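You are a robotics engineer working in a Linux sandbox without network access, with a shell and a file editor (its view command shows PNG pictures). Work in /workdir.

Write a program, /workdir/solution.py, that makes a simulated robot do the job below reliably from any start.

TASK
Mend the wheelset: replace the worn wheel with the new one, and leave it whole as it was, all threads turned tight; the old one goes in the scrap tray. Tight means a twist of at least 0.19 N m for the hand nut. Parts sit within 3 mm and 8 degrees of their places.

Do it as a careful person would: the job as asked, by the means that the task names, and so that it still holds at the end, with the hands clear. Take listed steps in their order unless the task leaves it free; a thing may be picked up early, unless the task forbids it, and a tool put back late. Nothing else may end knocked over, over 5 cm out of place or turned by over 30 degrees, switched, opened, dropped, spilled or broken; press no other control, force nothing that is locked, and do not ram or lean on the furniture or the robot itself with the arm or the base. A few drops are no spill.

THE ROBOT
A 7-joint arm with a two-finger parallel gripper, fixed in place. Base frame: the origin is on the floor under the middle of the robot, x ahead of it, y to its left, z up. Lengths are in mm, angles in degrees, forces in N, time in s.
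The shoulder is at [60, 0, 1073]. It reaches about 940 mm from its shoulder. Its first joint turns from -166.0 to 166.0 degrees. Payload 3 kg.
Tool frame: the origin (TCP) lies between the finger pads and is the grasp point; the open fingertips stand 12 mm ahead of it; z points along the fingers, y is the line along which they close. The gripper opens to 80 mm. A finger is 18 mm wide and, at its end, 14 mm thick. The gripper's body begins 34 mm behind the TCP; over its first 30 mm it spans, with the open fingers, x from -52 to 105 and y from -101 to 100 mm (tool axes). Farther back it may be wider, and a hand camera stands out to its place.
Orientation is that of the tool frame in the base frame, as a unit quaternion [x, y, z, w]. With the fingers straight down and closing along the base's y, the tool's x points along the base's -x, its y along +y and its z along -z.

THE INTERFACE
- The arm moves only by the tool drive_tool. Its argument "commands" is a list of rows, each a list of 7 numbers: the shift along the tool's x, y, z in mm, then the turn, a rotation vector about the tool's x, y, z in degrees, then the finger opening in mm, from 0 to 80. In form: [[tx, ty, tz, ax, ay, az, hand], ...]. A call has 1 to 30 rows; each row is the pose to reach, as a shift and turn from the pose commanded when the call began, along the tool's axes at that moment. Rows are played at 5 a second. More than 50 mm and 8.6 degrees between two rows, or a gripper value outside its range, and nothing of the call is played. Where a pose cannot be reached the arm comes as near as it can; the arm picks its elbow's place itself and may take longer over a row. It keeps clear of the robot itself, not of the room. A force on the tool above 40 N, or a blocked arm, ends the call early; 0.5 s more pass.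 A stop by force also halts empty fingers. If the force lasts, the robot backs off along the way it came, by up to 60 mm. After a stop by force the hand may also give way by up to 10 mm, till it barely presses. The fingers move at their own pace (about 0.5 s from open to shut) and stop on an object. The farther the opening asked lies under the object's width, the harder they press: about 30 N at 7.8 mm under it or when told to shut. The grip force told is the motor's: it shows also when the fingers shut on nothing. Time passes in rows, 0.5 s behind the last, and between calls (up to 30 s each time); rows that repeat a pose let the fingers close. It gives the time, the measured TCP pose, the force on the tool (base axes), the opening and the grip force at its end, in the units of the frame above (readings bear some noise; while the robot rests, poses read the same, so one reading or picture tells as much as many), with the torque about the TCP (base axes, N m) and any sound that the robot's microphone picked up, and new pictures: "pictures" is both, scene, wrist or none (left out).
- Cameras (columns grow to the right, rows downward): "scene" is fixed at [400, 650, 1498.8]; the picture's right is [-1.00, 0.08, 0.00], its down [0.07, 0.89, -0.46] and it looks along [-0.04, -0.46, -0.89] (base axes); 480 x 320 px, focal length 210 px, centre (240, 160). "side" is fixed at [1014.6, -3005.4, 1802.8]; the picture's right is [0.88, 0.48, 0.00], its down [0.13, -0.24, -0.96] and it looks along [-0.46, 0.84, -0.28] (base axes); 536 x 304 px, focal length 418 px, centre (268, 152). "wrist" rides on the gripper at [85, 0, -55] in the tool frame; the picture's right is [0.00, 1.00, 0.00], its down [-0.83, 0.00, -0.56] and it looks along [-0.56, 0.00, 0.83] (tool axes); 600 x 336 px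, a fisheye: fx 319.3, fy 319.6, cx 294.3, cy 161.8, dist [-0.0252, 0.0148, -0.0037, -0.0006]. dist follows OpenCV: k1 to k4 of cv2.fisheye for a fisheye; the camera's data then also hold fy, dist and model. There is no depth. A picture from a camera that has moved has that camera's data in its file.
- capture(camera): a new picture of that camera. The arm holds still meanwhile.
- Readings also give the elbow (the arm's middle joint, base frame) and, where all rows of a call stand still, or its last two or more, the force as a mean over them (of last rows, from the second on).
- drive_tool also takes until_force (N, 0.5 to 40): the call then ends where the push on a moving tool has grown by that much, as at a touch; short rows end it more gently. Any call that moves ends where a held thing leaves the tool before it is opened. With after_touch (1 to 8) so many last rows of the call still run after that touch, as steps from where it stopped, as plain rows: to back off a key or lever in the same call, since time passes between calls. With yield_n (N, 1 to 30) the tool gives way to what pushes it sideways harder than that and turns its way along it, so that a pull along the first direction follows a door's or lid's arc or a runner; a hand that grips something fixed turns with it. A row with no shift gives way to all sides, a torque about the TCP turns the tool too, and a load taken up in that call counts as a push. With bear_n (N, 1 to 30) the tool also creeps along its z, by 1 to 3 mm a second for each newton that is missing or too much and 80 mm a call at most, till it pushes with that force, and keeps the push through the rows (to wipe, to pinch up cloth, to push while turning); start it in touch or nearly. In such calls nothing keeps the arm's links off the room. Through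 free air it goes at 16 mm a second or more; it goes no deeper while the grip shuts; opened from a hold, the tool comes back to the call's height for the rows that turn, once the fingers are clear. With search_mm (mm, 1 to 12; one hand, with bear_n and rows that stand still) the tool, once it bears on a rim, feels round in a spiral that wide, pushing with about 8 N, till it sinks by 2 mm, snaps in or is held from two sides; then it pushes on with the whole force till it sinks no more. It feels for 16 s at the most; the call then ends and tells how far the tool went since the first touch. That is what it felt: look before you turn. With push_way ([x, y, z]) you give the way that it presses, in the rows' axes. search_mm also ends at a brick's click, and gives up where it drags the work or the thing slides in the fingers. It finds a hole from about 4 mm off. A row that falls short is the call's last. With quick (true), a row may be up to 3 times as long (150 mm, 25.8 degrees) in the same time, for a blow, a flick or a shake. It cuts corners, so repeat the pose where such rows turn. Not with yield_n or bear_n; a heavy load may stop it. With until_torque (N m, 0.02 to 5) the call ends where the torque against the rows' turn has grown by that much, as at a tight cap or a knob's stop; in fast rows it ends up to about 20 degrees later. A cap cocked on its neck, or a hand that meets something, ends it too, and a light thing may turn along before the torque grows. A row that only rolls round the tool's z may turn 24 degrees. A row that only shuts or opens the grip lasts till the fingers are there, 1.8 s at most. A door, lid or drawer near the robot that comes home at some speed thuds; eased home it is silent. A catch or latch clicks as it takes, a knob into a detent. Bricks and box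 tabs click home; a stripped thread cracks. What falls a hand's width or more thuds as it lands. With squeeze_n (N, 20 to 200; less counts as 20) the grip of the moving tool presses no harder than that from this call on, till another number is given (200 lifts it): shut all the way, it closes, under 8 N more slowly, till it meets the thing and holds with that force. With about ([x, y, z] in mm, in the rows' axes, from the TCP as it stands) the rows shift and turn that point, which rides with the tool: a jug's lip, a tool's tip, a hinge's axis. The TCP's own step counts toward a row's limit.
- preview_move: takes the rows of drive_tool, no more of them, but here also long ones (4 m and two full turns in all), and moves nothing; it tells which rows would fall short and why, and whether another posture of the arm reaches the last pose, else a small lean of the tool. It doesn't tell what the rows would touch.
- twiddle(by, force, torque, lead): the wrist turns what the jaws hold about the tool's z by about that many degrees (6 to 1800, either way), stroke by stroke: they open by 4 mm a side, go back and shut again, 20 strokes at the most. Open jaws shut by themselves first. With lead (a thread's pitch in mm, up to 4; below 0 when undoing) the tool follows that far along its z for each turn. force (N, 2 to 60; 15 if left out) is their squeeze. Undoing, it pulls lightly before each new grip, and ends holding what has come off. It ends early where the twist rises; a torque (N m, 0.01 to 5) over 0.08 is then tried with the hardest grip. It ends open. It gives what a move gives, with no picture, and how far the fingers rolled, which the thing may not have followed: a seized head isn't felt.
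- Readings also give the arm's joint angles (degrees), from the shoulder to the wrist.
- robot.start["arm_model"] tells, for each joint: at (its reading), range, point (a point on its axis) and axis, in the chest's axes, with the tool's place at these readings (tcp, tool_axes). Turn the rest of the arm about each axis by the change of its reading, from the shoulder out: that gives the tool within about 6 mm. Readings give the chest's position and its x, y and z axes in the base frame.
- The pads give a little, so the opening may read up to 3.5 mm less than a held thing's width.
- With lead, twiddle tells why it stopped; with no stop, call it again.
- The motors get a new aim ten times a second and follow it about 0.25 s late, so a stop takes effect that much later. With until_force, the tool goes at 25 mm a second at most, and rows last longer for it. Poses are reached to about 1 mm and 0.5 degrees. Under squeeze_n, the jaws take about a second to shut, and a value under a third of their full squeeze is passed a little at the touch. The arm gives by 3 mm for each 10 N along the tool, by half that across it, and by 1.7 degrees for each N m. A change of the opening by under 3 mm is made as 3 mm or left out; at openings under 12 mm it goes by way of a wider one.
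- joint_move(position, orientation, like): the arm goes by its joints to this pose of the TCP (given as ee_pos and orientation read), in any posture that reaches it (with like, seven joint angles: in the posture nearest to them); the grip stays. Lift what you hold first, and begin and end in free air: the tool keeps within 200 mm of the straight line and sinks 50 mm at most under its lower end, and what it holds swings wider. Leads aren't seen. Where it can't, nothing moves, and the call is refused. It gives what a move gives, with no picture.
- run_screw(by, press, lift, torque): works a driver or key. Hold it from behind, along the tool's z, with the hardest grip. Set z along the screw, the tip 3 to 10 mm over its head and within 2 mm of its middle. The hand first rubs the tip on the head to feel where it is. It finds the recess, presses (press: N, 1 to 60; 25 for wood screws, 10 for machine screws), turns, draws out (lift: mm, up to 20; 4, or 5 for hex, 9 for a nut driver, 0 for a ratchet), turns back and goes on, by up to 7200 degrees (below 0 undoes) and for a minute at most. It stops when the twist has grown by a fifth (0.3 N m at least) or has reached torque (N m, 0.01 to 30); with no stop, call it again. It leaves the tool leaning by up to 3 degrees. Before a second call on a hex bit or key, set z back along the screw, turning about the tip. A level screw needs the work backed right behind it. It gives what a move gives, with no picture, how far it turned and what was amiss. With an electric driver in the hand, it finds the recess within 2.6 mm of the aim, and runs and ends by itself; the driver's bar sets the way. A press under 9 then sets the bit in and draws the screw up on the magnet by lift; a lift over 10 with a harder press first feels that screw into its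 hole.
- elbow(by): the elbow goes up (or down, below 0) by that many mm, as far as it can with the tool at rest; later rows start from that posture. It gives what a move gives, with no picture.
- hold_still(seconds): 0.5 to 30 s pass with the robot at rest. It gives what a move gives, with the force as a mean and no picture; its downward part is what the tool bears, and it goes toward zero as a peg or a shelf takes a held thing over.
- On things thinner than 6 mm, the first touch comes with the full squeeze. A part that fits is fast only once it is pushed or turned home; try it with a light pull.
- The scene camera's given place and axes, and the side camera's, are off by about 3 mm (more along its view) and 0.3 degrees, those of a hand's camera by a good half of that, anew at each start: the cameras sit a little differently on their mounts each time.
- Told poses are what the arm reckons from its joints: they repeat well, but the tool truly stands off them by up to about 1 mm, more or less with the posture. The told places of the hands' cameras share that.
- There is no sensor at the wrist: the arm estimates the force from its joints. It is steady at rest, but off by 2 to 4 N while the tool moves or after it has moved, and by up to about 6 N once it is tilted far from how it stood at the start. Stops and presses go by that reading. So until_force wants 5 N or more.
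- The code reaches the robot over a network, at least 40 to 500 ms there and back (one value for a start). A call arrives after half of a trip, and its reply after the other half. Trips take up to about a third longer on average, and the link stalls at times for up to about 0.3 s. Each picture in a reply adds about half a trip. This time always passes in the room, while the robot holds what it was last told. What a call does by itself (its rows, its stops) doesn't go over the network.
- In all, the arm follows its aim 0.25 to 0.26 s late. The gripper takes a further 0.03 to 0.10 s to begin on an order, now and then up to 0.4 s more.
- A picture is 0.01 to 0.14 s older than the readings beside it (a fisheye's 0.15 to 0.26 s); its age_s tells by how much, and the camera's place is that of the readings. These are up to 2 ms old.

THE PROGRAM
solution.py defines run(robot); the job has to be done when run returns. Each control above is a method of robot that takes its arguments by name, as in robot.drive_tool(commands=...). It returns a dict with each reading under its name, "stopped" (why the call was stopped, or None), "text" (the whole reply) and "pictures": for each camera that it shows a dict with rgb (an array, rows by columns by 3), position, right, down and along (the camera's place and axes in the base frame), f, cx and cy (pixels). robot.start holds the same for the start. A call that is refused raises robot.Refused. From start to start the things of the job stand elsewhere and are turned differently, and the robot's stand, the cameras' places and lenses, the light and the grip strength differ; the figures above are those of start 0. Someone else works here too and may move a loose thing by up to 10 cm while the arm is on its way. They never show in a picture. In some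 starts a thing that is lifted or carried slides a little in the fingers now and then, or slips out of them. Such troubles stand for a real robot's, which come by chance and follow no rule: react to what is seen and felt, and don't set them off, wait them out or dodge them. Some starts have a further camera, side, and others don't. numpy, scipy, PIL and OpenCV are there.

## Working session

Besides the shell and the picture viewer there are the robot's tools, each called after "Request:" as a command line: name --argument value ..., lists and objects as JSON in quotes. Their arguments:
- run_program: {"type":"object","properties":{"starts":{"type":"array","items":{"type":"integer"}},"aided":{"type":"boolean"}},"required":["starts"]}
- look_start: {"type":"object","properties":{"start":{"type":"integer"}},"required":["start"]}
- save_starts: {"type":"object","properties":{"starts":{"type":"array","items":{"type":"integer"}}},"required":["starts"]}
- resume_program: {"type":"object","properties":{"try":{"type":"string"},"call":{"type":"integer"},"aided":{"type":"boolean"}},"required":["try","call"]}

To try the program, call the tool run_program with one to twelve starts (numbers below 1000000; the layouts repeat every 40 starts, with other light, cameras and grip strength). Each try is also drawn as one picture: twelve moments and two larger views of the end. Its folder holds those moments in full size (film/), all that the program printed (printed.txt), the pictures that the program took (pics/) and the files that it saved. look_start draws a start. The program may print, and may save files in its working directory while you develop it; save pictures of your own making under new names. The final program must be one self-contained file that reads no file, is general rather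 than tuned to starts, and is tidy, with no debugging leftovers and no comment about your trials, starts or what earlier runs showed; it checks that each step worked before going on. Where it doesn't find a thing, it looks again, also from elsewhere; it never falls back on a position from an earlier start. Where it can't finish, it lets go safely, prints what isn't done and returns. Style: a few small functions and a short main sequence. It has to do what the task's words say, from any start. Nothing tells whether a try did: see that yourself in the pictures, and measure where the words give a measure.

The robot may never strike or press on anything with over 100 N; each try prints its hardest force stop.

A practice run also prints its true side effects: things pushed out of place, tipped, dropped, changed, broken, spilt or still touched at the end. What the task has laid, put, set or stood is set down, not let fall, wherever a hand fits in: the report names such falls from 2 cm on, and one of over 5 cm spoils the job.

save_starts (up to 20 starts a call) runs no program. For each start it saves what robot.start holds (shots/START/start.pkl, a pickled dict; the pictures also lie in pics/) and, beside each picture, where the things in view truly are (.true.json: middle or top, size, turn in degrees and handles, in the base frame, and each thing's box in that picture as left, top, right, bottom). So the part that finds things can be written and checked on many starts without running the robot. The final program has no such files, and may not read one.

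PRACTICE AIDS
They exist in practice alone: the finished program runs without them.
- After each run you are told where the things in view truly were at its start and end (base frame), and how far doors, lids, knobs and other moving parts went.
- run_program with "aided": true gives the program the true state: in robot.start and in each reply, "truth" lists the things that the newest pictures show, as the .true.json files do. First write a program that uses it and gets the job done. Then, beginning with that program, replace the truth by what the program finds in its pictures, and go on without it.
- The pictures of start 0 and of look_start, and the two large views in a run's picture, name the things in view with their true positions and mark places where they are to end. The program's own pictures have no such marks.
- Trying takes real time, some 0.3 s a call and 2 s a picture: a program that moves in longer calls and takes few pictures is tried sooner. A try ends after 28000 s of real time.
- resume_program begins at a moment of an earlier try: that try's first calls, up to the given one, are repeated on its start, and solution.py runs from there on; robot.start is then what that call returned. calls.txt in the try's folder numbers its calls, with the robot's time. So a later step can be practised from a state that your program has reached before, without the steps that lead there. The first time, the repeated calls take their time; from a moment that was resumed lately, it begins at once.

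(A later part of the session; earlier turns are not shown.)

```bash
cd /workdir && wc -l main.py debug.py && sed -n 1,420p main.py
```

```text
  969 main.py
   52 debug.py
 1021 total
"""Mends the wheel set: nut, flange and worn wheel come off, new wheel, flange and nut go on.

Lengths are in mm and angles in degrees. Poses are 4 x 4 matrices in the base frame. A part's
origin is the middle of its underside, and a wheel's x axis points at its keyway.
"""
from dataclasses import dataclass

import cv2
import numpy as np
from numpy.linalg import inv, norm
from scipy.optimize import least_squares
from scipy.spatial.transform import Rotation

# ---------------------------------------------------------------- the robot and the parts

SHOULDER = np.array([60.0, 0.0, 1073.0])
WRIST_REACH, WRIST_BACK, WRIST_ASIDE = 712, 207, 88
SWING = (-110, 200)  # headings of the hand that the last joint allows, from straight outward
FINGERTIP = 12
HAND_BOXES = np.array([[[-52, -102, -105], [52, 102, -34]],
                       [[0, -30, -110], [108, 30, -32]],
                       [[-55, -55, -260], [90, 55, -105]]])

BENCH_GUESS = 740  # only aims the first look; the height is then felt
TRAVEL = 195  # height of the TCP over the bench at which a held part clears the spindle
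STUD_TOP = 145
PITCH, THREAD, STROKE = 1.75, 11, 270
TIGHT = 0.35  # N m; leaves room for the error of the torque reading
TRAY_SIDE, TRAY_RIM, TRAY_FLOOR = 130, 19, 4


@dataclass(frozen=True)
class Colour:
    contrast: tuple = None  # RGB weights that are higher inside an edge; None takes any edge
    hue: tuple = (-60, 300)
    saturation: tuple = (0, 1)


RED = Colour((1, -1, 0), (-14, 11), (0.38, 1))
BROWN = Colour((1, 0, -1), (8, 35), (0.3, 1))
YELLOW = Colour((0.5, 0.5, -1), (34, 66), (0.35, 1))
BLUE = Colour((-1, 0, 1), (195, 250), (0.25, 1))
STEEL = Colour(saturation=(0, 0.27))
DARK = Colour((-0.4, -0.35, -0.25))


@dataclass(frozen=True)
class Part:
    name: str
    solids: tuple  # cylinders: radius, bottom, top
    edges: tuple  # circles: radius, height, colour inside; the first two are seen from above
    face: tuple  # a ring on top: radius, height, colour
    width: float  # between the fingers
    grip: float  # height of the fingertips
    seat: float  # height over the bench when it is on the spindle
    keyed: bool = False


def wheel(name, colour, seat, keyed):
    return Part(name, ((50, 0, 15.8), (22.7, 15.8, 27.3)),
                ((44.8, 15.8, colour), (10.75, 27.3, DARK)), (37, 15.8, colour),
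                45.5, 16.5, seat, keyed)


NUT = Part("hand nut", ((21.5, 8.7, 23.6),), ((21.8, 23.6, RED), (6.3, 24, DARK), (21.8, 8.7, RED)),
           (14, 24, RED), 43, 5, 126)
FLANGE = Part("clamp flange", ((26.6, 0, 11.3),),
              ((26.6, 11.3, STEEL), (11.1, 11.5, STEEL), (26.9, 0.3, STEEL)), (19, 12, STEEL),
              53.5, 0.8, 113.3)
WORN = wheel("worn wheel", BROWN, 85.8, False)
NEW = wheel("new wheel", YELLOW, 85.8, True)
LOWER = wheel("polishing wheel", BLUE, 57.8, True)


class Setback(Exception):
    """A step did not work out."""


# ---------------------------------------------------------------- geometry

def frame(origin=(0, 0, 0), turn=(0, 0, 0)):
    pose = np.eye(4)
    pose[:3, :3] = Rotation.from_rotvec(turn, degrees=True).as_matrix()
    pose[:3, 3] = origin
    return pose


def apply(pose, points):
    return np.asarray(points) @ pose[:3, :3].T + pose[:3, 3]


def raised(pose, by):
    return frame((0, 0, by)) @ pose


def at_height(pose, z):
    return raised(pose, z - pose[2, 3])


def turn_of(pose):
    return Rotation.from_matrix(pose[:3, :3]).as_rotvec(degrees=True)


def tilt_of(pose):
    return np.degrees(np.arccos(min(abs(pose[2, 2]), 1)))


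def bearing(vector):
    return np.degrees(np.arctan2(vector[1], vector[0]))


def spokes(angles):
    angles = np.radians(angles)
    return np.stack([np.cos(angles), np.sin(angles), 0 * angles], -1)


def circle(count):
    return spokes(np.arange(count) * 360 / count)


def grid(centre, half, cell):
    steps = np.arange(-half, half + cell / 2, cell)
    x, y = np.meshgrid(steps, steps)
    return np.stack([x, y, 0 * x], -1) + centre


def hand_pose(point, swing=0, lean=0):
    """Fingers down at a point, swung from the outward heading and leant about the jaws' line."""
    return frame(point, (0, 0, bearing(point - SHOULDER) + swing)) @ frame(turn=(0, 180 - lean, 0))


def swing_of(tool):
    return (bearing(tool[:3, 1]) - 90 - bearing(tool[:3, 3] - SHOULDER) + 135) % 360 - 135


def wrist_of(tool):
    back, axis = apply(tool, (0, 0, -WRIST_BACK)), tool[:3, 2]
    inward = SHOULDER - back - axis * ((SHOULDER - back) @ axis)
    return back + WRIST_ASIDE * inward / norm(inward)


def clearance(tool, points):
    """Least distance from the hand's body, camera and wrist to the points."""
    local = apply(inv(tool), points)[:, None]
    outside = np.maximum(HAND_BOXES[:, 0] - local, local - HAND_BOXES[:, 1]).clip(0)
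    return min(norm(outside, axis=-1).min(), norm(points - wrist_of(tool), axis=1).min() - 75)


def hidden(points, eye, solids):
    """Which points are hidden from the eye by upright cylinders around the origin."""
    ray = eye - points
    nearest = -(points * ray)[..., :2].sum(-1) / ((ray ** 2)[..., :2].sum(-1) + 1e-9)
    result = np.zeros(points.shape[:-1], bool)
    for radius, bottom, top in solids:
        enter, leave = ((z - points[..., 2]) / ray[..., 2] for z in (bottom, top))
        along = np.clip(nearest, np.maximum(enter, 0.005), leave)[..., None]
        result |= (leave > 0.005) & (norm((points + along * ray)[..., :2], axis=-1) < radius)
    return result


# ---------------------------------------------------------------- seeing

class View:
    """A picture with its camera; the hand's camera also knows where the fingers are."""

    def __init__(self, picture, shift=0, tool=None, opening=None):
        self.picture, self.tool, self.opening = picture, tool, opening
        self.rgb = cv2.GaussianBlur(np.float32(picture["rgb"]), (0, 0), 0.8)
        self.eye = np.array(picture["position"]) + shift
        self.axes = np.array([picture[axis] for axis in ("right", "down", "along")])

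    def project(self, points):
        camera, local = self.picture, (points - self.eye) @ self.axes.T
        if "dist" in camera:
            aside = norm(local[..., :2], axis=-1) + 1e-9
            angle = np.arctan2(aside, local[..., 2])
            scale = angle * np.polyval([*camera["dist"][::-1], 1], angle ** 2) / aside
        else:
            scale = 1 / np.maximum(local[..., 2], 1)
        focal = camera["f"], camera.get("fy", camera["f"])
        return local[..., :2] * scale[..., None] * focal + (camera["cx"], camera["cy"])

    def shows(self, points):
        pixels = self.project(points)
        shown = ((pixels > 3) & (pixels < np.array(self.rgb.shape[1::-1]) - 4)).all(-1)
        if self.tool is not None:
            eye, local = apply(inv(self.tool), self.eye), apply(inv(self.tool), points)
            passing = eye + (local - eye) * eye[0] / np.maximum(eye[0] - local[..., :1], 1e-3)
            beside = abs(passing[..., 1]) - self.opening / 2
            shown &= (passing[..., 2] > 22) | (beside < -3) | (beside > 55)
        return shown

    def sample(self, pixels):
        return cv2.remap(self.rgb, np.float32(pixels), None, cv2.INTER_CUBIC).clip(0, 255)

    def colours(self, points):
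        return self.sample(self.project(points))


def painted(rgb, colour):
    hue, saturation, value = cv2.split(cv2.cvtColor(rgb / 255, cv2.COLOR_RGB2HSV))
    hue = (hue + 60) % 360 - 60
    return ((colour.hue[0] <= hue) & (hue <= colour.hue[1]) & (value > 0.1)
            & (colour.saturation[0] <= saturation) & (saturation <= colour.saturation[1]))


def mean_around(field, offsets, cell, weights=1):
    """For each cell of a grid, the weighted mean of the field at the offsets from it."""
    cells = np.rint(offsets[:, :2] / cell).astype(int)
    half = abs(cells).max()
    kernel = np.zeros((2 * half + 1,) * 2, np.float32)
    np.add.at(kernel, (cells[:, 1] + half, cells[:, 0] + half), weights / len(cells))
    return cv2.filter2D(np.float32(field), -1, kernel, borderType=cv2.BORDER_CONSTANT)


def paint_votes(view, places, cell, radius, height, colour):
    """For each place, the share of a ring around it that has the colour."""
    ring = np.vstack([circle(60) * radius * share for share in (0.85, 1, 1.15)])
    return mean_around(painted(view.colours(places + (0, 0, height)), colour), ring, cell)


def edge_votes(view, places, cell, outline, normals, colour):
    """For each place, how well the picture's edges follow an outline around it."""
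    level = view.colours(places) @ np.float32(colour.contrast or DARK.contrast)
    down, right = np.gradient(cv2.GaussianBlur(level, (0, 0), 0.8))
    slope, normals = -(right + 1j * down), normals[:, 0] + 1j * normals[:, 1]
    slope *= view.shows(places) / np.hypot(abs(slope), 2)
    if colour.contrast is None:
        slope, normals = slope ** 2, normals ** 2
    return (mean_around(slope.real, outline, cell, normals.real)
            + mean_around(slope.imag, outline, cell, normals.imag))


def peaks(votes, places, least, count=3):
    votes, found = votes.copy(), []
    while len(found) < count and votes.max() > least:
        found.append(places.reshape(-1, 3)[votes.argmax()])
        votes[norm(places - found[-1], axis=-1) < 60] = least
    return found


def spot_spindles(views):
    """Likely feet of the spindle: a red nut over a brown wheel over a blue plate."""
    places = grid((SHOULDER[0], 0, BENCH_GUESS), 900, 3)
    votes = 0
    for view in views:
        nut, worn = (paint_votes(view, places + (0, 0, part.seat), 3, *part.face)
                     for part in (NUT, WORN))
        votes = votes + nut * worn * (0.2 + paint_votes(view, places, 3, 60, 8, BLUE))
    return peaks(votes * (norm((places - SHOULDER)[..., :2], axis=-1) < 850), places, 0.02)


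def spot_part(view, part, centre, within):
    """Likely places of a part that lies level with the centre."""
    places, cell = grid(centre, within + 55, 1.5), 1.5
    votes = sum(edge_votes(view, places + (0, 0, height), cell, radius * circle(90), circle(90),
                           colour) for radius, height, colour in part.edges[:2]) / 2
    votes *= paint_votes(view, places, cell, *part.face)
    return peaks(votes * (norm(places - centre, axis=-1) < within), places, 0.15)


def spot_tray(view, centre, within):
    """The middle of the tray's underside, found by its rim, or None."""
    places, cell = grid(centre, within + 95, 2.5), 2.5
    normals = np.repeat(circle(4), 24, axis=0)
    along = np.tile(np.linspace(-0.42, 0.42, 24), 4)[:, None] * np.cross((0, 0, 1), normals)
    outline = TRAY_SIDE * (normals / 2 + along)
    turns = [frame(turn=(0, 0, angle)) for angle in range(0, 90, 3)]
    votes = np.max([edge_votes(view, places + (0, 0, TRAY_RIM), cell, apply(turn, outline),
                               apply(turn, normals), YELLOW) for turn in turns], axis=0)
    return next(iter(peaks(votes, places, 0.4)), None)


def find_edges(view, points, normals, colours, window):
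    """The strongest edge within a window across each outline point: pixel, direction, found."""
    pixels = view.project(points[0])
    across = (view.project(points[1]) - pixels)[:, ::-1] * (1, -1)
    across *= np.sign(((view.project(points[0] + normals) - pixels) * across).sum(1))[:, None]
    across /= norm(across, axis=1)[:, None] + 1e-9
    steps = np.arange(-window, window + 0.1, 0.25)
    profile = view.sample(pixels[:, None] + steps[:, None] * across[:, None])
    slope = 4 * np.gradient(cv2.blur(profile, (5, 1), borderType=cv2.BORDER_REPLICATE), axis=1)
    strength = np.array([-row @ colour.contrast if colour.contrast else norm(row, axis=1) / 1.7
                         for row, colour in zip(slope, colours)])
    best = steps[strength.argmax(1)]
    found = (strength.max(1) > 2) & (abs(best) < window - 0.8)
    return pixels + best[:, None] * across, across, found


def fit_edges(view, part, guess, slack, solids):
    """Fits the part's circles to the picture: pose, and the share of them that was seen."""
    normals = np.tile(circle(72), (len(part.edges), 1))
    radii, heights, colours = (np.repeat(column, 72) for column in zip(*part.edges))
    points = normals * radii[:, None] + np.outer(heights, (0, 0, 1))
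    seen = view.shows(apply(guess, points)) & ~hidden(points, apply(inv(guess), view.eye), solids)
    if seen.sum() < 40:
        return guess, 0
    points, normals, colours = points[seen], normals[seen], colours[seen]
    pairs = np.array([points, points + 0.1 * np.cross((0, 0, 1), normals)])
    scale = view.picture["f"] / norm(view.eye - guess[:3, 3])
    pivot = frame((0, 0, part.grip + 5))

    def pose(change):
        return guess @ pivot @ frame(change[:3], (*change[3:], 0)) @ inv(pivot)

    def misses(change):
        return ((view.project(apply(pose(change), points)) - pixels) * across).sum(1)

    change = np.zeros(5)
    for window in (4.5, 3, 1.8, 1):
        pixels, across, found = find_edges(view, apply(pose(change), pairs),
                                           normals @ guess[:3, :3].T, colours,
                                           max(window * scale, 2) + 1)
        change = least_squares(lambda c: np.append(misses(c)[found], c / slack), change,
                               loss="soft_l1", f_scale=0.5, max_nfev=12).x
    return pose(change), np.mean(found & (abs(misses(change)) < max(0.5 * scale, 0.9)))


def with_keyway(view, pose, solids):
    """The wheel's pose turned so that x points at the dark notch in its hub, or None."""
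    angles = np.arange(360)
    rings = np.array([radius * spokes(angles) + (0, 0, 27.3) for radius in (11.8, 12.2, 12.6)])
    seen = ~hidden(rings[0], apply(inv(pose), view.eye), solids)
    level = view.colours(apply(pose, rings)).max(-1).mean(0)
    dark = np.where(seen, 1 - level / (np.median(level[seen]) + 1), 0).clip(0)
    near = np.arange(-24, 25)
    windows = dark[(angles[:, None] + near) % 360]
    contrast = windows[:, abs(near) < 12].mean(1) - windows[:, abs(near) > 19].mean(1)
    if contrast.max() < 0.12:
        return None
    notch = windows[contrast.argmax()]
    weights = (notch / notch.max()).clip(0.3, 0.7) - 0.3
    return pose @ frame(turn=(0, 0, contrast.argmax() + near @ weights / weights.sum()))


def measure(view, part, guesses, slack=(5, 5, 2, 1, 1), mounted=False):
    """The part's pose from the guess that fits best, or None. Slack is what a guess is off by."""
    solids = part.solids + ((10.5, 0, STUD_TOP - part.seat),) * mounted
    best, best_share = None, 0.5
    for guess in guesses:
        pose, share = fit_edges(view, part, guess, np.array(slack), solids)
        if share > best_share:
            best, best_share = pose, share
        if best_share > 0.8:
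            break
    return with_keyway(view, best, solids) if part.keyed and best is not None else best


# ---------------------------------------------------------------- moving

class Arm:
    """Moves the tool to poses, and notices when it is stopped or loses what it holds."""

    def __init__(self, robot):
        self.robot, self.reading = robot, robot.start
        self.opening = 80
        self.camera_shift = np.zeros(3)
        self.held = None  # the part in the fingers
        self.hold = None  # its pose in the tool frame

    @property
    def tool(self):
        turn = Rotation.from_quat(self.reading["orientation"]).as_rotvec(degrees=True)
        return frame(self.reading["ee_pos"], turn)

    def play(self, rows, **options):
        """Plays rows of shift and turn; tells whether a limit that was asked for ended them."""
        commands = [[*map(float, row), float(self.opening)] for row in rows]
        self.reading = self.robot.drive_tool(commands=commands, **options)
        if self.held and self.reading["gripper_width"] < self.held.width - 8:
            part, self.held = self.held, None
            raise Setback(f"the {part.name} slipped out of the fingers")
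        stopped = self.reading["stopped"]
        if stopped and not {"until_force", "until_torque"} & set(options):
            raise Setback(stopped)
        return bool(stopped)

    def rest(self, rows=2, **options):
        self.play(np.zeros((rows, 6)), **options)

    def fingers(self, opening, squeeze=200):
        self.opening, self.held = min(opening, 80), None
        self.rest(1, squeeze_n=squeeze)

    def move(self, goal, speed=150, **options):
        """Goes straight to a pose, swinging the way that the last joint allows."""
        while True:
            start = self.tool
            shift = goal[:3, 3] - start[:3, 3]
            around = bearing(goal[:3, 3] - SHOULDER) - bearing(start[:3, 3] - SHOULDER)
            swing = swing_of(goal) - swing_of(start) + (around + 180) % 360 - 180
            spin = start[2, :3] * swing
            tip = turn_of(inv(start @ frame(turn=spin)) @ goal)
            count = 1 + int(max(5 * norm(shift) / speed, (abs(swing) + norm(tip)) / 8.2))
            shares = np.arange(1, count + 1)[:30] / count
            rows = [(*(shift @ start[:3, :3] * share),
                     *turn_of(frame(turn=spin * share) @ frame(turn=tip * share)))
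                    for share in shares]
            stopped = self.play(rows, **options)
            if stopped or count <= 30:
                return stopped

    def settle(self, goal, within=0.35):
        """Corrects what the arm falls short of a nearby pose."""
        for _ in range(4):
            self.rest(1)
            if norm((goal - self.tool)[:2, 3]) < within:
                break
            self.move(goal, 30)

    def rise(self, by, speed=25, **options):
        return self.move(raised(self.tool, by), speed, **options)

    def roll(self, by, advance=0, step=22, **options):
        """Turns about the tool's z: above 0 is clockwise, seen from above."""
        shares = np.linspace(0, 1, 2 + int(abs(by) / step))[1:]
        return self.play(np.outer(shares, (0, 0, advance, 0, 0, by)), **options)

    def look(self):
        self.rest(pictures="wrist")
```

```bash
cd /workdir && sed -n 420,900p main.py
```

```text
        self.rest(pictures="wrist")
        return View(self.reading["pictures"]["wrist"], self.tool[:3, :3] @ self.camera_shift,
                    self.tool, self.reading["gripper_width"])


# ---------------------------------------------------------------- the work place

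class Bench:
    """What is known of the work place, and how to get about in it."""

    CELL = 2.5

    def __init__(self, arm, foot):
        self.arm = arm
        self.foot = foot  # where the spindle's axis meets the bench
        self.mounted = {LOWER, WORN, FLANGE, NUT}
        self.last_seen = {}
        self.key = None  # bearing of the spindle's key
        self.tray = None
        self.places = grid(foot, 400, self.CELL)
        self.bare = np.zeros(self.places.shape[:2], bool)
        self.taken = self.bare.copy()

    def seat(self, part):
        return frame(self.foot + (0, 0, part.seat), (0, 0, self.key or 0))

    def on_spindle(self, pose):
        return norm(pose[:2, 3] - self.foot[:2]) < 12

    def solids(self):
        stack = [(radius, part.seat + bottom, part.seat + top)
                 for part in self.mounted for radius, bottom, top in part.solids]
        return [(10, 0, STUD_TOP), (50, 30, LOWER.seat), *stack]

    def travel(self, goal, height=TRAVEL):
        """Goes up, then across to over the goal."""
        arm, z = self.arm, self.foot[2] + height
        if arm.tool[2, 3] < self.foot[2] + TRAVEL - 5:
            arm.move(at_height(arm.tool, self.foot[2] + TRAVEL), 100)
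        goal = at_height(goal, z)
        while norm(wrist_of(goal) - SHOULDER) > WRIST_REACH:
            goal[:3, 3] -= 3 * spokes(bearing(goal[:3, 3] - SHOULDER))
        arm.move(goal)

    def descend(self, goal):
        """Travels to over the goal and comes down to it, the last stretch by feel."""
        self.travel(goal)
        if self.arm.tool[2, 3] > goal[2, 3] + 45:
            self.arm.move(raised(goal, 25), 100)
        if self.arm.move(goal, 25, until_force=10) or norm((goal - self.arm.tool)[:3, 3]) > 5:
            raise Setback("the hand did not get down to its place")

    def survey(self, point, swing=0, height=TRAVEL):
        """Looks at a point from above, and notes where the bench is bare."""
        self.travel(hand_pose(point, swing), height)
        view = self.arm.look()
        seen = (view.shows(self.places) & (norm((self.places - view.eye)[..., :2], axis=-1) < 400)
                & ~hidden(self.places - self.foot, view.eye - self.foot, self.solids()))
        rgb = view.colours(self.places)
        level, grey = rgb.mean(-1), painted(rgb, STEEL)
        if (seen & grey).any():
            usual = np.percentile(level[seen & grey], 75)
            rough = cv2.morphologyEx(level, cv2.MORPH_GRADIENT, np.ones((3, 3))) > 0.1 * usual
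            bare = grey & ~rough & (level > 0.55 * usual)
            self.bare[seen], self.taken[seen] = bare[seen], ~bare[seen]
        return view

    def outlooks(self, point):
        """Views of a point, then of more and more of the bench."""
        yield self.survey(point)
        for swing in (0, 90, 180, -90):
            yield self.survey(point, swing, TRAVEL + 70)
        for offset in 150 * circle(6):
            yield self.survey(self.foot + offset, 0, TRAVEL + 70)

    def free_place(self, part):
        """A roomy bare place within easy reach, far enough from the spindle for the hand."""
        bare = cv2.medianBlur(np.uint8(self.bare), 3)
        room = cv2.distanceTransform(np.pad(bare, 1), cv2.DIST_L2, 5)[1:-1, 1:-1] * self.CELL
        room -= part.solids[0][0]
        away = norm(self.places - self.foot, axis=-1)
        reach = norm((self.places - SHOULDER)[..., :2], axis=-1)
        worth = np.minimum(room, 45) - 0.1 * abs(away - 160) - 0.02 * reach
        worth[(room < 10) | (away < 125) | (reach > 770) | (reach < 420)] = -np.inf
        if np.isinf(worth.max()):
            raise Setback(f"there is no free place for the {part.name}")
        return self.places.reshape(-1, 3)[worth.argmax()]

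    def occupy(self, point, radius):
        covered = norm((self.places - point)[..., :2], axis=-1) < radius
        self.bare[covered], self.taken[covered] = False, True

    def clutter(self, tool, xs, ys, z):
        """The share of a patch of the hand that is over something other than bare bench."""
        points = apply(tool, [(x, y, z) for x in xs for y in ys])
        cells = np.rint((points - self.places[0, 0]) / self.CELL).astype(int)
        cells = cells.clip(0, len(self.taken) - 1)
        return self.taken[cells[:, 1], cells[:, 0]].mean()

    def easiest(self, tools, extra=lambda tool: 0):
        """Of several tool poses, the one that is in reach, most upright and most in the clear."""
        stack = np.vstack([self.foot + radius * circle(24) + (0, 0, z)
                           for radius, bottom, top in self.solids()
                           for z in np.linspace(bottom, top, 2 + int((top - bottom) / 20))])
        corners = np.array([(x, y, box[1, 2]) for box in HAND_BOXES
                            for x in box[:, 0] for y in box[:, 1]])

        def cost(tool):
            swing = swing_of(tool)
            if (norm(wrist_of(tool) - SHOULDER) > WRIST_REACH or not SWING[0] <= swing <= SWING[1]
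                    or apply(tool, corners)[:, 2].min() < self.foot[2] + 30):
                return np.inf
            gap = clearance(tool, stack)
            if not self.on_spindle(tool) and gap < 3:
                return np.inf
            crowding = (self.clutter(tool, (-30, 0, 30), range(-110, 111, 20), -34)
                        + self.clutter(tool, (80, 95, 110), (-25, 0, 25), -34))
            return ((not self.on_spindle(tool)) * (max(25 - gap, 0) + 8 * crowding)
                    + 2 * tilt_of(tool) + 0.03 * abs(swing) + extra(tool))

        costs = [cost(tool) for tool in tools]
        if np.isinf(min(costs)):
            raise Setback("the hand has no room or reach there")
        return tools[np.argmin(costs)]


# ---------------------------------------------------------------- finding things

def sight_nut(arm):
    """The pose of the nut on its spindle, as first seen from above."""
    views = [View(picture) for name, picture in arm.robot.start["pictures"].items()
             if name != "side"]
    for direction in (None, 0, 45, 90, -45, -90):
        if direction is not None:
            arm.move(hand_pose(SHOULDER + 480 * spokes(direction) + (0, 0, 80)))
            views = [arm.look(), View(arm.robot.capture(camera="scene")["pictures"]["scene"])]
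        for foot in spot_spindles(views):
            arm.move(hand_pose(foot - 60 * spokes(bearing(foot - SHOULDER)) + (0, 0, 320)))
            view = arm.look()
            guesses = map(frame, spot_part(view, NUT, foot + (0, 0, NUT.seat), 60))
            nut = measure(view, NUT, guesses, (10, 10, 10, 0.1, 0.1))
            if nut is not None and any(norm((seen - nut[:3, 3])[:2]) < 25
                                       for seen in spot_spindles([view])):
                return nut
    raise Setback("the wheel set was not found")


def find_spindle(arm):
    """Finds the spindle's foot, and the error of the hand camera's mount along with it."""
    def nut_from(tool, nut):
        arm.move(tool, 80)
        view = arm.look()
        guesses = map(frame, [nut, *spot_part(view, NUT, nut, 20)])
        pose = measure(view, NUT, guesses, (10, 10, 10, 0.1, 0.1))
        if pose is None:
            raise Setback("the hand nut was not made out from close by")
        return pose[:3, 3]

    nut, top = sight_nut(arm)[:3, 3], NUT.face[1] + FINGERTIP
    for gap in (50, 8):
        nut = nut_from(hand_pose(nut + (0, 0, top + gap)), nut)
    arm.fingers(0)
    if not arm.move(hand_pose(nut + (0, 0, top - 10)), 8, until_force=6):
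        raise Setback("the hand nut was not felt where it was seen")
    felt = arm.tool[2, 3] - top
    arm.rise(8)
    arm.fingers(80)
    sightings, mounts = [], []
    for swing in (165, 75, -15, -105):
        grip = hand_pose(np.append(nut[:2], felt + NUT.grip + FINGERTIP + 3), swing)
        sightings.append(nut_from(grip, nut))
        mounts.append(np.hstack([np.eye(2), -arm.tool[:2, :2]]))
    sightings = np.array(sightings)
    solution = np.linalg.lstsq(np.vstack(mounts), sightings[:, :2].ravel(), rcond=None)[0]
    arm.camera_shift = np.append(solution[2:], sightings[:, 2].mean() - felt)
    return np.append(solution[:2], felt - NUT.seat)


def find_room(bench):
    """Looks over the bench on the robot's side of the spindle."""
    inward = bearing(SHOULDER - bench.foot)
    for aside in (-40, 40):
        bench.survey(bench.foot + 230 * spokes(inward + aside), 0, TRAVEL + 90)


def find_tray(bench):
    for view in bench.outlooks(bench.foot if bench.tray is None else bench.tray):
        tray = spot_tray(view, bench.foot, 330)
        if tray is not None:
            bench.tray = tray
            return
    raise Setback("the scrap tray was not found")


def find_key(bench):
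    """Finds the key on the bare spindle, and measures its bearing from straight in front."""
    def key_from(swing):
        bench.arm.move(hand_pose(bench.foot + (0, 0, STUD_TOP + 25), swing))
        pose = measure(bench.arm.look(), LOWER, [bench.seat(LOWER)], mounted=True)
        return None if pose is None else bearing(pose[:3, 0])

    bench.travel(hand_pose(bench.foot))
    for swing in (0, 90, 180, -90):
        rough = key_from(swing)
        if rough is not None:
            facing = (rough - bearing(SHOULDER - bench.foot) + 135) % 360 - 135
            key = key_from(np.clip(facing, *SWING))
            if key is not None and spokes(key) @ spokes(rough) > 0.9:
                bench.key = key
                return
    raise Setback("the spindle's key was not found")


def see(bench, view, part, near, within):
    """The part's pose, on the spindle or on the bench near a point, or None."""
    near = np.append(near[:2], bench.foot[2])
    if norm(near - bench.foot) < 30:
        guesses = [raised(bench.seat(part), up) for up in range(0, int(STUD_TOP - part.seat), 5)]
        pose = measure(view, part, guesses, (1, 1, 5, 2, 2), mounted=True)
        if pose is not None:
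            return pose
    return measure(view, part, map(frame, spot_part(view, part, near, within)))


def locate(bench, part):
    near = bench.last_seen.get(part, bench.foot)
    for count, view in enumerate(bench.outlooks(near)):
        pose = see(bench, view, part, near, 240 if count < 3 else 340)
        if pose is not None:
            return pose
    raise Setback(f"the {part.name} was not found")


def check_hold(arm):
    """Measures how the held part lies in the fingers now."""
    view, tool = arm.look(), arm.tool
    axis = arm.hold[:3, 2]
    hold = frame(arm.hold[:3, 3], (0, np.degrees(np.arctan2(axis[0], axis[2])), 0))
    slides = [(0, 0, 0), (0, 0, 4), (4, 0, 0), (-4, 0, 0), (4, 0, 4), (-4, 0, 4), (0, 0, 8)]
    guesses = [tool @ frame(slide) @ hold for slide in slides]
    pose = measure(view, arm.held, guesses, (3, 1, 3, 0.3, 3))
    if pose is None:
        raise Setback(f"the {arm.held.name} was not made out in the fingers")
    arm.hold = inv(tool) @ pose


# ---------------------------------------------------------------- taking and putting down

def grip_pose(part, pose, swing, lean):
    """The tool pose that holds the part with the very ends of the fingers."""
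    lowest = 9 * abs(np.sin(np.radians(lean))) + 3 * np.cos(np.radians(lean))
    point = apply(pose, (0, 0, part.grip + lowest))
    return hand_pose(point, swing, lean) @ frame((0, 0, 3 - FINGERTIP))


def fits_as_held(bench, part, hold):
    """Whether a part held like this can be brought onto the spindle."""
    tool = bench.seat(part) @ inv(hold)
    return tilt_of(tool) < 9 and (not part.keyed or SWING[0] <= swing_of(tool) <= SWING[1])


def plan_grip(bench, part, pose):
    def extra(tool):
        beside = part.width / 2 + np.array([12, 18, 24])
        return (20 * (not fits_as_held(bench, part, inv(tool) @ pose))
                + 60 * bench.clutter(tool, (-10, 0, 10), (*beside, *-beside), FINGERTIP))

    if bench.on_spindle(pose):
        return grip_pose(part, frame(np.append(bench.foot[:2], pose[2, 3])), 0, 0)
    return bench.easiest([grip_pose(part, pose, swing, lean) for lean in range(-33, 34, 3)
                          for swing in range(SWING[0] + 5, SWING[1], 5)], extra)


def approach(bench, part):
    """Brings the open hand over the part, until it is seen to lie still: its pose and the grip."""
    arm, pose = bench.arm, locate(bench, part)
    for _ in range(6):
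        bench.last_seen[part] = pose[:3, 3]
        (bench.mounted.add if bench.on_spindle(pose) else bench.mounted.discard)(part)
        grip = plan_grip(bench, part, pose)
        bench.descend(raised(grip, 35))
        before, now = (see(bench, arm.look(), part, pose[:3, 3], 15) for _ in range(2))
        if before is not None and now is not None and norm((now - before)[:3, 3]) < 1:
            if not bench.on_spindle(now):
                grip[:2, 3] += (now - pose)[:2, 3]
            return now, raised(grip, now[2, 3] - pose[2, 3])
        pose = locate(bench, part)
    raise Setback(f"the {part.name} does not stay where it was seen")


def take(bench, part):
    """Picks the part up from the bench, or takes it off the spindle."""
    arm = bench.arm
    arm.fingers(80)
    pose, grip = approach(bench, part)
    arm.opening = part.width + 18
    arm.move(raised(grip, 28), 50)
    arm.move(raised(grip, 4), 25, until_force=7)
    now = see(bench, arm.look(), part, pose[:3, 3], 10)
    if now is None or norm((now - pose)[:3, 3]) > 3 or arm.tool[2, 3] > grip[2, 3] + 7:
        raise Setback(f"the fingers did not get around the {part.name}")
    arm.move(grip, 10, until_force=6)
    arm.fingers(0)
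    if abs(arm.reading["gripper_width"] - part.width) > 4:
        raise Setback(f"the fingers missed the {part.name}")
    arm.held, arm.hold = part, inv(arm.tool) @ now
    if part is NUT and bench.on_spindle(pose):
        unscrew(bench)
    if bench.on_spindle(pose):
        draw_off(bench)
    else:
        arm.rise(15)
    bench.mounted.discard(part)
    bench.travel(arm.tool)
    check_hold(arm)


def draw_off(bench):
    arm = bench.arm
    for _ in range(4):
        if not arm.rise(bench.foot[2] + STUD_TOP + 5 - (arm.tool @ arm.hold)[2, 3], until_force=15):
            return
        wiggle(arm, -2, 1, 3)
    raise Setback(f"the {arm.held.name} sticks on the spindle")


def plan_put(bench, place, tilts=(0,)):
    """The tool pose that stands the held part at a place, tilted only if reach demands it."""
    sideways = spokes(bearing(place - SHOULDER) - 90)
    radius = bench.arm.held.solids[0][0]
    return bench.easiest([raised(frame(place, sideways * tilt), radius * np.sin(np.radians(tilt)))
                          @ frame(turn=(0, 0, yaw)) @ inv(bench.arm.hold)
                          for tilt in tilts for yaw in range(0, 360, 5)],
                         lambda tool: 3 * tilt_of(tool @ bench.arm.hold))


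def set_down(bench, goal):
    """Lowers the held part until it is felt to stand at the goal's height, and lets go."""
    arm, part = bench.arm, bench.arm.held
    bench.last_seen[part] = goal[:3, 3]
    if not arm.move(raised(goal, 8), 25, until_force=7):
        arm.move(raised(goal, -8), 10, until_force=7)
    if abs(arm.tool[2, 3] - goal[2, 3]) > 7:
        raise Setback(f"the {part.name} did not come to stand at its place")
    arm.fingers(part.width + 18)
    arm.rise(30, 60)


def park(bench):
    """Puts the held part on a free place of the bench."""
    part = bench.arm.held
    place = bench.free_place(part)
    bench.occupy(place, part.solids[0][0] + 5)
    goal = plan_put(bench, place)
    bench.descend(raised(goal, 30))
    set_down(bench, goal)


def scrap(bench):
    """Lays the held wheel in the tray."""
    arm = bench.arm
    for _ in range(3):
        goal = plan_put(bench, bench.tray + (0, 0, TRAY_FLOOR), range(0, 21, 2))
        bench.descend(raised(goal, 30))
        tray = spot_tray(arm.look(), bench.tray, 110)
        if tray is None:
            find_tray(bench)
            continue
        shift, bench.tray = tray - bench.tray, tray
        if norm(shift) < 8:
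            goal = frame(shift) @ goal
            arm.move(raised(goal, 25))
            return set_down(bench, goal)
    raise Setback("the scrap tray does not stay where it was seen")


def is_scrapped(bench):
    view = bench.survey(bench.tray)
    tray = spot_tray(view, bench.tray, 110)
    return tray is not None and bool(spot_part(view, WORN, tray + (0, 0, TRAY_FLOOR), 18))


# ---------------------------------------------------------------- on and off the spindle

def wiggle(arm, press, radius, twist):
    """Leans on the arm's springiness along the spindle while circling and twisting to and fro."""
    shares = np.linspace(0, 1, 28)
    shifts = radius * np.sqrt(shares)[:, None] * spokes(shares * 1080) - (0, 0, press)
    turns = np.outer(twist * np.sin(shares * 2 * np.pi), (0, 0, 1))
    axes = arm.tool[:3, :3]
    arm.play([*np.hstack([shifts @ axes, turns @ axes]), (*(shifts[0] @ axes), 0, 0, 0)])


def slide_on(bench, swing=0, short=0):
    """Slides the held part down the spindle, to its seat or so much short of it."""
    arm, part = bench.arm, bench.arm.held

    def goal():
        seat = raised(bench.seat(part), short)
        if not part.keyed:
            seat = seat @ frame(turn=(0, 0, swing - swing_of(seat @ inv(arm.hold))))
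        return seat @ inv(arm.hold)

    entry = STUD_TOP - part.seat - short
    for _ in range(3):
        if not fits_as_held(bench, part, arm.hold):
            raise Setback(f"the {part.name} needs another grip")
        bench.travel(goal())
        arm.move(raised(goal(), entry + 8), 50)
        check_hold(arm)
        arm.move(raised(goal(), entry + 3), 25)
        arm.settle(raised(goal(), entry + 3))
        for radius in (1.5, 2, 3, None):
            arm.move(raised(goal(), -5), 12, until_force=9)
            if arm.tool[2, 3] < goal()[2, 3] + 2.5:
                return
            if radius:
                wiggle(arm, 2.5, radius, 4 * radius * part.keyed)
        draw_off(bench)
    raise Setback(f"the {part.name} does not go onto the spindle")


def check_seated(bench, part):
    bench.arm.fingers(80)
    bench.arm.rise(35, 60)
    bench.last_seen[part] = bench.foot
    bench.mounted.add(part)
    pose = see(bench, bench.arm.look(), part, bench.foot, 10)
    if pose is None or norm((pose - bench.seat(part))[:3, 3]) > 2.5 or tilt_of(pose) > 4:
        raise Setback(f"the {part.name} is not seated")


def mount(bench):
    part = bench.arm.held
    slide_on(bench)
    check_seated(bench, part)


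def comes_up(arm):
    """Pulls lightly on the nut and tells whether it followed."""
    before = arm.tool[2, 3]
    arm.rise(4)
    followed = arm.tool[2, 3] - before > 2.5
    if not followed:
        arm.rise(-4)
    return followed


def regrip_nut(bench, swing, squeeze):
    arm = bench.arm
    goal = hand_pose(np.append(bench.foot[:2], arm.tool[2, 3]), swing)
    arm.fingers(NUT.width + 14)
    arm.roll(swing_of(arm.tool) - swing)
    arm.move(goal)
    arm.fingers(0, squeeze)


def unscrew(bench):
    """Undoes the gripped nut stroke by stroke until it lifts."""
    arm = bench.arm
    for _ in range(16):
        if comes_up(arm):
            arm.held = NUT
            return
        regrip_nut(bench, SWING[0] + 5, 200)
        arm.roll(-STROKE, -PITCH * STROKE / 360)
    raise Setback("the hand nut does not come off")


def is_tight(arm):
    """Twists on in small steps and tells whether the nut stands the twist that is wanted."""
    for _ in range(10):
        arm.roll(0.7)
        if arm.reading["wrist_torque"][2] > TIGHT:
            return True
    return False


def screw_on(bench):
    """Starts the held nut on its thread and turns it tight; a light grip limits the twist."""
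    arm, first = bench.arm, SWING[0] + 15 + STROKE
```

```bash
cd /workdir && cat debug.py; cat dev.py; cat mont.py; ls runs
```

```text
# ======== practice wrapper
np.set_printoptions(suppress=True, precision=2, linewidth=200)
import time as _time
_S = {}
def _t(): return f"{_S['arm'].reading['clock']:6.1f}" if 'arm' in _S else ''
def _d(p): return 'None' if p is None else f"{p[:3,3]} tilt {tilt_of(p):.1f} x {bearing(p[:3,0]):.1f}"
_play = Arm.play
def play(self, rows, **o):
    _S['arm'] = self
    try: return _play(self, rows, **o)
    finally:
        l = self.reading; _S['n'] = _S.get('n', 0) + 1
        known = ('clock','ee_pos','orientation','ft_force','mean force','wrist_torque','gripper_width','grip_force','joint','elbow','chest','picture')
        extra = [x[:110] for x in l['text'].split('\n') if not x.startswith(known)]
        _log.write(f"{_t()} #{_S['n']} rows {len(rows)} {o} p {l['ee_pos']} sw {swing_of(self.tool):.1f} tilt {tilt_of(self.tool):.1f} F {l['ft_force']} Tz {l['wrist_torque'][2]} w {l['gripper_width']} g {l['grip_force']} j {np.int32(l['joint angles'])} {extra or ''}\n"); _log.flush()
Arm.play = play
_log = open('log.txt', 'w')
_print = print
def print(*a):
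    _print(_t(), *a); _print(_t(), 'PRINT', *a, file=_log, flush=True)
def note(*a): _print(_t(), *a, file=_log, flush=True)
_fit = fit_edges
def fit_edges(*a):
    r = _fit(*a); _S.setdefault('sh', []).append(round(float(r[1]), 2)); return r
_measure = measure
def measure(view, part, *a, **k):
    _S['sh'] = []
    p = _measure(view, part, *a, **k)
    tr = [t for t in _S['arm'].reading.get('truth', []) if t['name'] == part.name]
    s = ''
    if tr:
        t = tr[0]; s = f"TRUE {t['centre']} tilt {t['tilt']} key {(t['yaw'] + 90) % 360 - 180}"
        if p is not None:
            s += f" ERR {apply(p, (0, 0, t['size'][2] / 2)) - t['centre']} {tilt_of(p) - t['tilt']:.1f}"
            if part.keyed: s += f" KEYERR {(bearing(p[:3,0]) - t['yaw'] + 270) % 360 - 180:.1f}"
    note('  MEASURE', part.name, 'held' if _S['arm'].held else '', _S['sh'], _d(p), s)
    return p
def _wrap(name):
    f = globals()[name]
    def g(*a, **k):
        note('>>', name, *[x.name for x in a if isinstance(x, Part)])
        r = f(*a, **k)
        if name == 'check_hold': note('  HOLD', a[0].hold[:3, 3], 'axis', np.degrees(a[0].hold[:2, 2]), 'yaw', round(bearing(a[0].hold[:3, 0]), 1))
        if name == 'find_spindle': note('  FOOT', r, 'shift', a[0].camera_shift)
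        if name == 'find_key': note('  KEY', a[0].key)
        if name in ('spot_tray', 'is_tight', 'is_scrapped', 'spot_spindles'): note('  ->', name, r)
        if name in ('plan_grip', 'plan_put'): note('  PLAN', r[:3, 3], 'swing', round(swing_of(r)), 'tilt', round(tilt_of(r), 1))
        return r
    globals()[name] = g
for _n in 'find_spindle spot_spindles spot_tray find_key locate check_hold plan_grip plan_put take draw_off set_down park scrap is_scrapped wiggle slide_on check_seated unscrew is_tight screw_on let_go'.split(): _wrap(_n)
import pickle,json,glob,numpy as np,cv2
np.set_printoptions(suppress=True, precision=2, linewidth=200)
def truth(s):
    T={}
    for f in glob.glob(f'/workdir/shots/{s}/pics/*.true.json'):
        for t in json.load(open(f))['things']: T[t['name']]=t
    return T
def start(s): return pickle.load(open(f'/workdir/shots/{s}/start.pkl','rb'))
def load(f):
    p=json.load(open(f[:-4]+'.json'))
    for k in ('position','right','down','along','dist'):
        if k in p: p[k]=np.array(p[k],float)
    p['rgb']=cv2.imread(f)[:,:,::-1].copy(); return p
def project(p,X):
    d=(np.asarray(X,float)-p['position'])@np.array([p['right'],p['down'],p['along']]).T
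    if 'dist' in p:
        r=np.hypot(d[...,0],d[...,1])+1e-9; th=np.arctan2(r,d[...,2]); k=p['dist']
        s=th*(1+k[0]*th**2+k[1]*th**4+k[2]*th**6+k[3]*th**8)/r
    else: s=1/np.maximum(d[...,2],1e-6)
    return np.stack([p['cx']+p['f']*s*d[...,0],p['cy']+p.get('fy',p['f'])*s*d[...,1]],-1)
def sample(p,X,img=None):
    uv=project(p,X).astype(np.float32)
    return cv2.remap(p['rgb'] if img is None else img,uv[...,0],uv[...,1],cv2.INTER_LINEAR)
import sys,cv2,numpy as np
out=sys.argv[1]; cols=int(sys.argv[2]); sc=float(sys.argv[3]); fs=sys.argv[4:]
ims=[]
for f in fs:
    i=cv2.resize(cv2.imread(f),None,fx=sc,fy=sc,interpolation=cv2.INTER_CUBIC if sc>1 else cv2.INTER_AREA)
    cv2.putText(i,'/'.join(f.replace('pics/','').split('/')[-2:]),(3,12),0,0.4,(0,255,0),1); ims.append(i)
h=max(i.shape[0] for i in ims); w=max(i.shape[1] for i in ims)
ims=[cv2.copyMakeBorder(i,0,h-i.shape[0],0,w-i.shape[1],0) for i in ims]
while len(ims)%cols: ims.append(np.zeros_like(ims[0]))
cv2.imwrite(out,np.vstack([np.hstack(ims[i:i+cols]) for i in range(0,len(ims),cols)]))
003_start0
004_start0
005_start0
006_start0
007_start0
008_start0
009_start0
010_start0
```

```bash
cd /workdir && sed -n 896,975p main.py; cat main.py debug.py > solution.py
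```

```text
def screw_on(bench):
    """Starts the held nut on its thread and turns it tight; a light grip limits the twist."""
    arm, first = bench.arm, SWING[0] + 15 + STROKE
    slide_on(bench, first, THREAD)
    seated = arm.tool[2, 3] - THREAD
    for _ in range(16):
        arm.rise(-1.2)
        stopped = arm.roll(STROKE, PITCH * STROKE / 360, 12, until_torque=TIGHT)
        if stopped and arm.tool[2, 3] < seated + 4 and is_tight(arm):
            return check_seated(bench, NUT)
        regrip_nut(bench, first, 22)
    raise Setback("the hand nut does not turn tight")


# ---------------------------------------------------------------- the job

def let_go(bench):
    """Frees the hand without letting anything fall, and lifts it clear."""
    arm = bench.arm
    for _ in range(3):
        try:
            if arm.held and bench.on_spindle(arm.tool):
                draw_off(bench)
            if arm.held:
                park(bench)
            arm.fingers(arm.reading["gripper_width"] + 15)
            return bench.travel(arm.tool)
        except Setback as setback:
            print("while letting go:", setback)


def transfer(bench, part, deliver):
    """Takes a part and delivers it, beginning anew after a setback."""
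    for _ in range(7):
        try:
            take(bench, part)
            return deliver(bench)
        except Setback as setback:
            print("trying again:", setback)
            let_go(bench)
    raise Setback(f"gave up on the {part.name}")


def scrap_worn_wheel(bench):
    for _ in range(3):
        find_tray(bench)
        transfer(bench, WORN, scrap)
        if is_scrapped(bench):
            return
    raise Setback("the worn wheel is not seen in the tray")


def run(robot):
    arm, bench = Arm(robot), None
    steps = [("find room for the parts", lambda: find_room(bench)),
             ("take the hand nut off", lambda: transfer(bench, NUT, park)),
             ("take the flange off", lambda: transfer(bench, FLANGE, park)),
             ("scrap the worn wheel", lambda: scrap_worn_wheel(bench)),
             ("find the key", lambda: find_key(bench)),
             ("fit the new wheel", lambda: transfer(bench, NEW, mount)),
             ("fit the flange", lambda: transfer(bench, FLANGE, mount)),
             ("screw the hand nut tight", lambda: transfer(bench, NUT, screw_on))]
    try:
        bench = Bench(arm, find_spindle(arm))
        while steps:
            steps[0][1]()
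            steps.pop(0)
        print("the wheel set is mended")
    except (Setback, robot.Refused) as reason:
        print(f"stopped: {reason}; not done:", ", ".join(name for name, _ in steps))
    if bench:
        let_go(bench)
```

Request:
run_program --starts '[0]' --aided true

```text
start 0: the program ran to its end; ended at 776 s after 497 calls; force stops 0; side effects: none; picture: runs/011_start0/film.png
truly, at the start (base frame, mm): roughing wheel middle [575.0, 448.0, 784.0], turned -45.0 degrees; polishing wheel middle [575.0, 448.0, 812.0], turned -45.0 degrees; new wheel middle [544.0, 620.0, 754.0], turned 12.0 degrees; clamp flange middle [575.0, 448.0, 859.0], turned -45.0 degrees; hand nut middle [575.0, 448.0, 878.0], turned -45.0 degrees; worn wheel middle [575.0, 448.0, 840.0], turned -45.0 degrees; scrap tray top [718.0, 368.0, 744.0], turned 135.0 degrees; spray carton middle [296.0, 550.0, 751.0], turned 45.0 degrees
truly, at the end (base frame, mm): roughing wheel middle [575.0, 448.0, 784.0], turned -45.0 degrees; polishing wheel middle [575.0, 448.0, 812.0], turned -45.0 degrees; new wheel middle [575.0, 448.0, 840.0], turned -44.0 degrees; clamp flange middle [575.0, 448.0, 859.0], turned 7.0 degrees; hand nut middle [575.0, 448.0, 878.0], turned -122.0 degrees; worn wheel middle [727.0, 378.0, 758.0], turned -59.0 degrees; scrap tray top [719.0, 370.0, 744.0], turned 135.0 degrees; scrap tray middle [719.0, 370.0, 750.0], turned -45.0 degrees; leaflet middle [802.0, 636.0, 873.0], turned -47.0 degrees; cloth carton middle [382.0, 634.0, 749.0], turned 45.0 degrees; spray carton middle [296.0, 550.0, 751.0], turned 45.0 degrees; battery middle [808.0, 206.0, 768.0], turned -45.0 degrees; lens stop middle [857.0, 263.0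, 762.0], turned -45.0 degrees; battery middle [832.0, 182.0, 768.0], turned -45.0 degrees; teal mailer right inner wall middle [275.0, 651.0, 741.0], turned to 0.0 degrees (shut 90.0, open 0.0); lens table middle [942.0, 341.0, 749.0], turned 45.0 degrees
truly, parts that move: teal mailer right inner wall turns from 90 (shut) to 0 (open) degrees: 0 at the start, 0 to 0 on the way, 0 at the end; teal mailer right wall top turns from 90 (shut) to 0 (open) degrees: 0 at the start, 0 to 0 on the way, 0 at the end; teal mailer right front ear turns from 90 (shut) to 0 (open) degrees: -0 at the start, -0 to -0 on the way, -0 at the end; teal mailer right outer wall turns from 90 (shut) to 0 (open) degrees: -0 at the start, -0 to -0 on the way, -0 at the end; teal mailer right back ear turns from 90 (shut) to 0 (open) degrees: 0 at the start, 0 to 0 on the way, 0 at the end; teal mailer right lid wing turns from 90 (shut) to 0 (open) degrees: 0 at the start, 0 to 0 on the way, 0 at the end; teal mailer front wall turns from 90 (shut) to 0 (open) degrees: 0 at the start, 0 to 0 on the way, 0 at the end
 263.7 trying again: the scrap tray does not stay where it was seen
 336.2 trying again: the worn wheel did not come to stand at its place
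 387.1 trying again: the worn wheel did not come to stand at its place
 426.4 trying again: the worn wheel slipped out of the fingers
 478.5 trying again: the worn wheel did not come to stand at its place
 478.5 while letting go: there is no free place for the worn wheel
 478.5 while letting go: there is no free place for the worn wheel
 478.5 while letting go: there is no free place for the worn wheel
 773.3 the wheel set is mended
```

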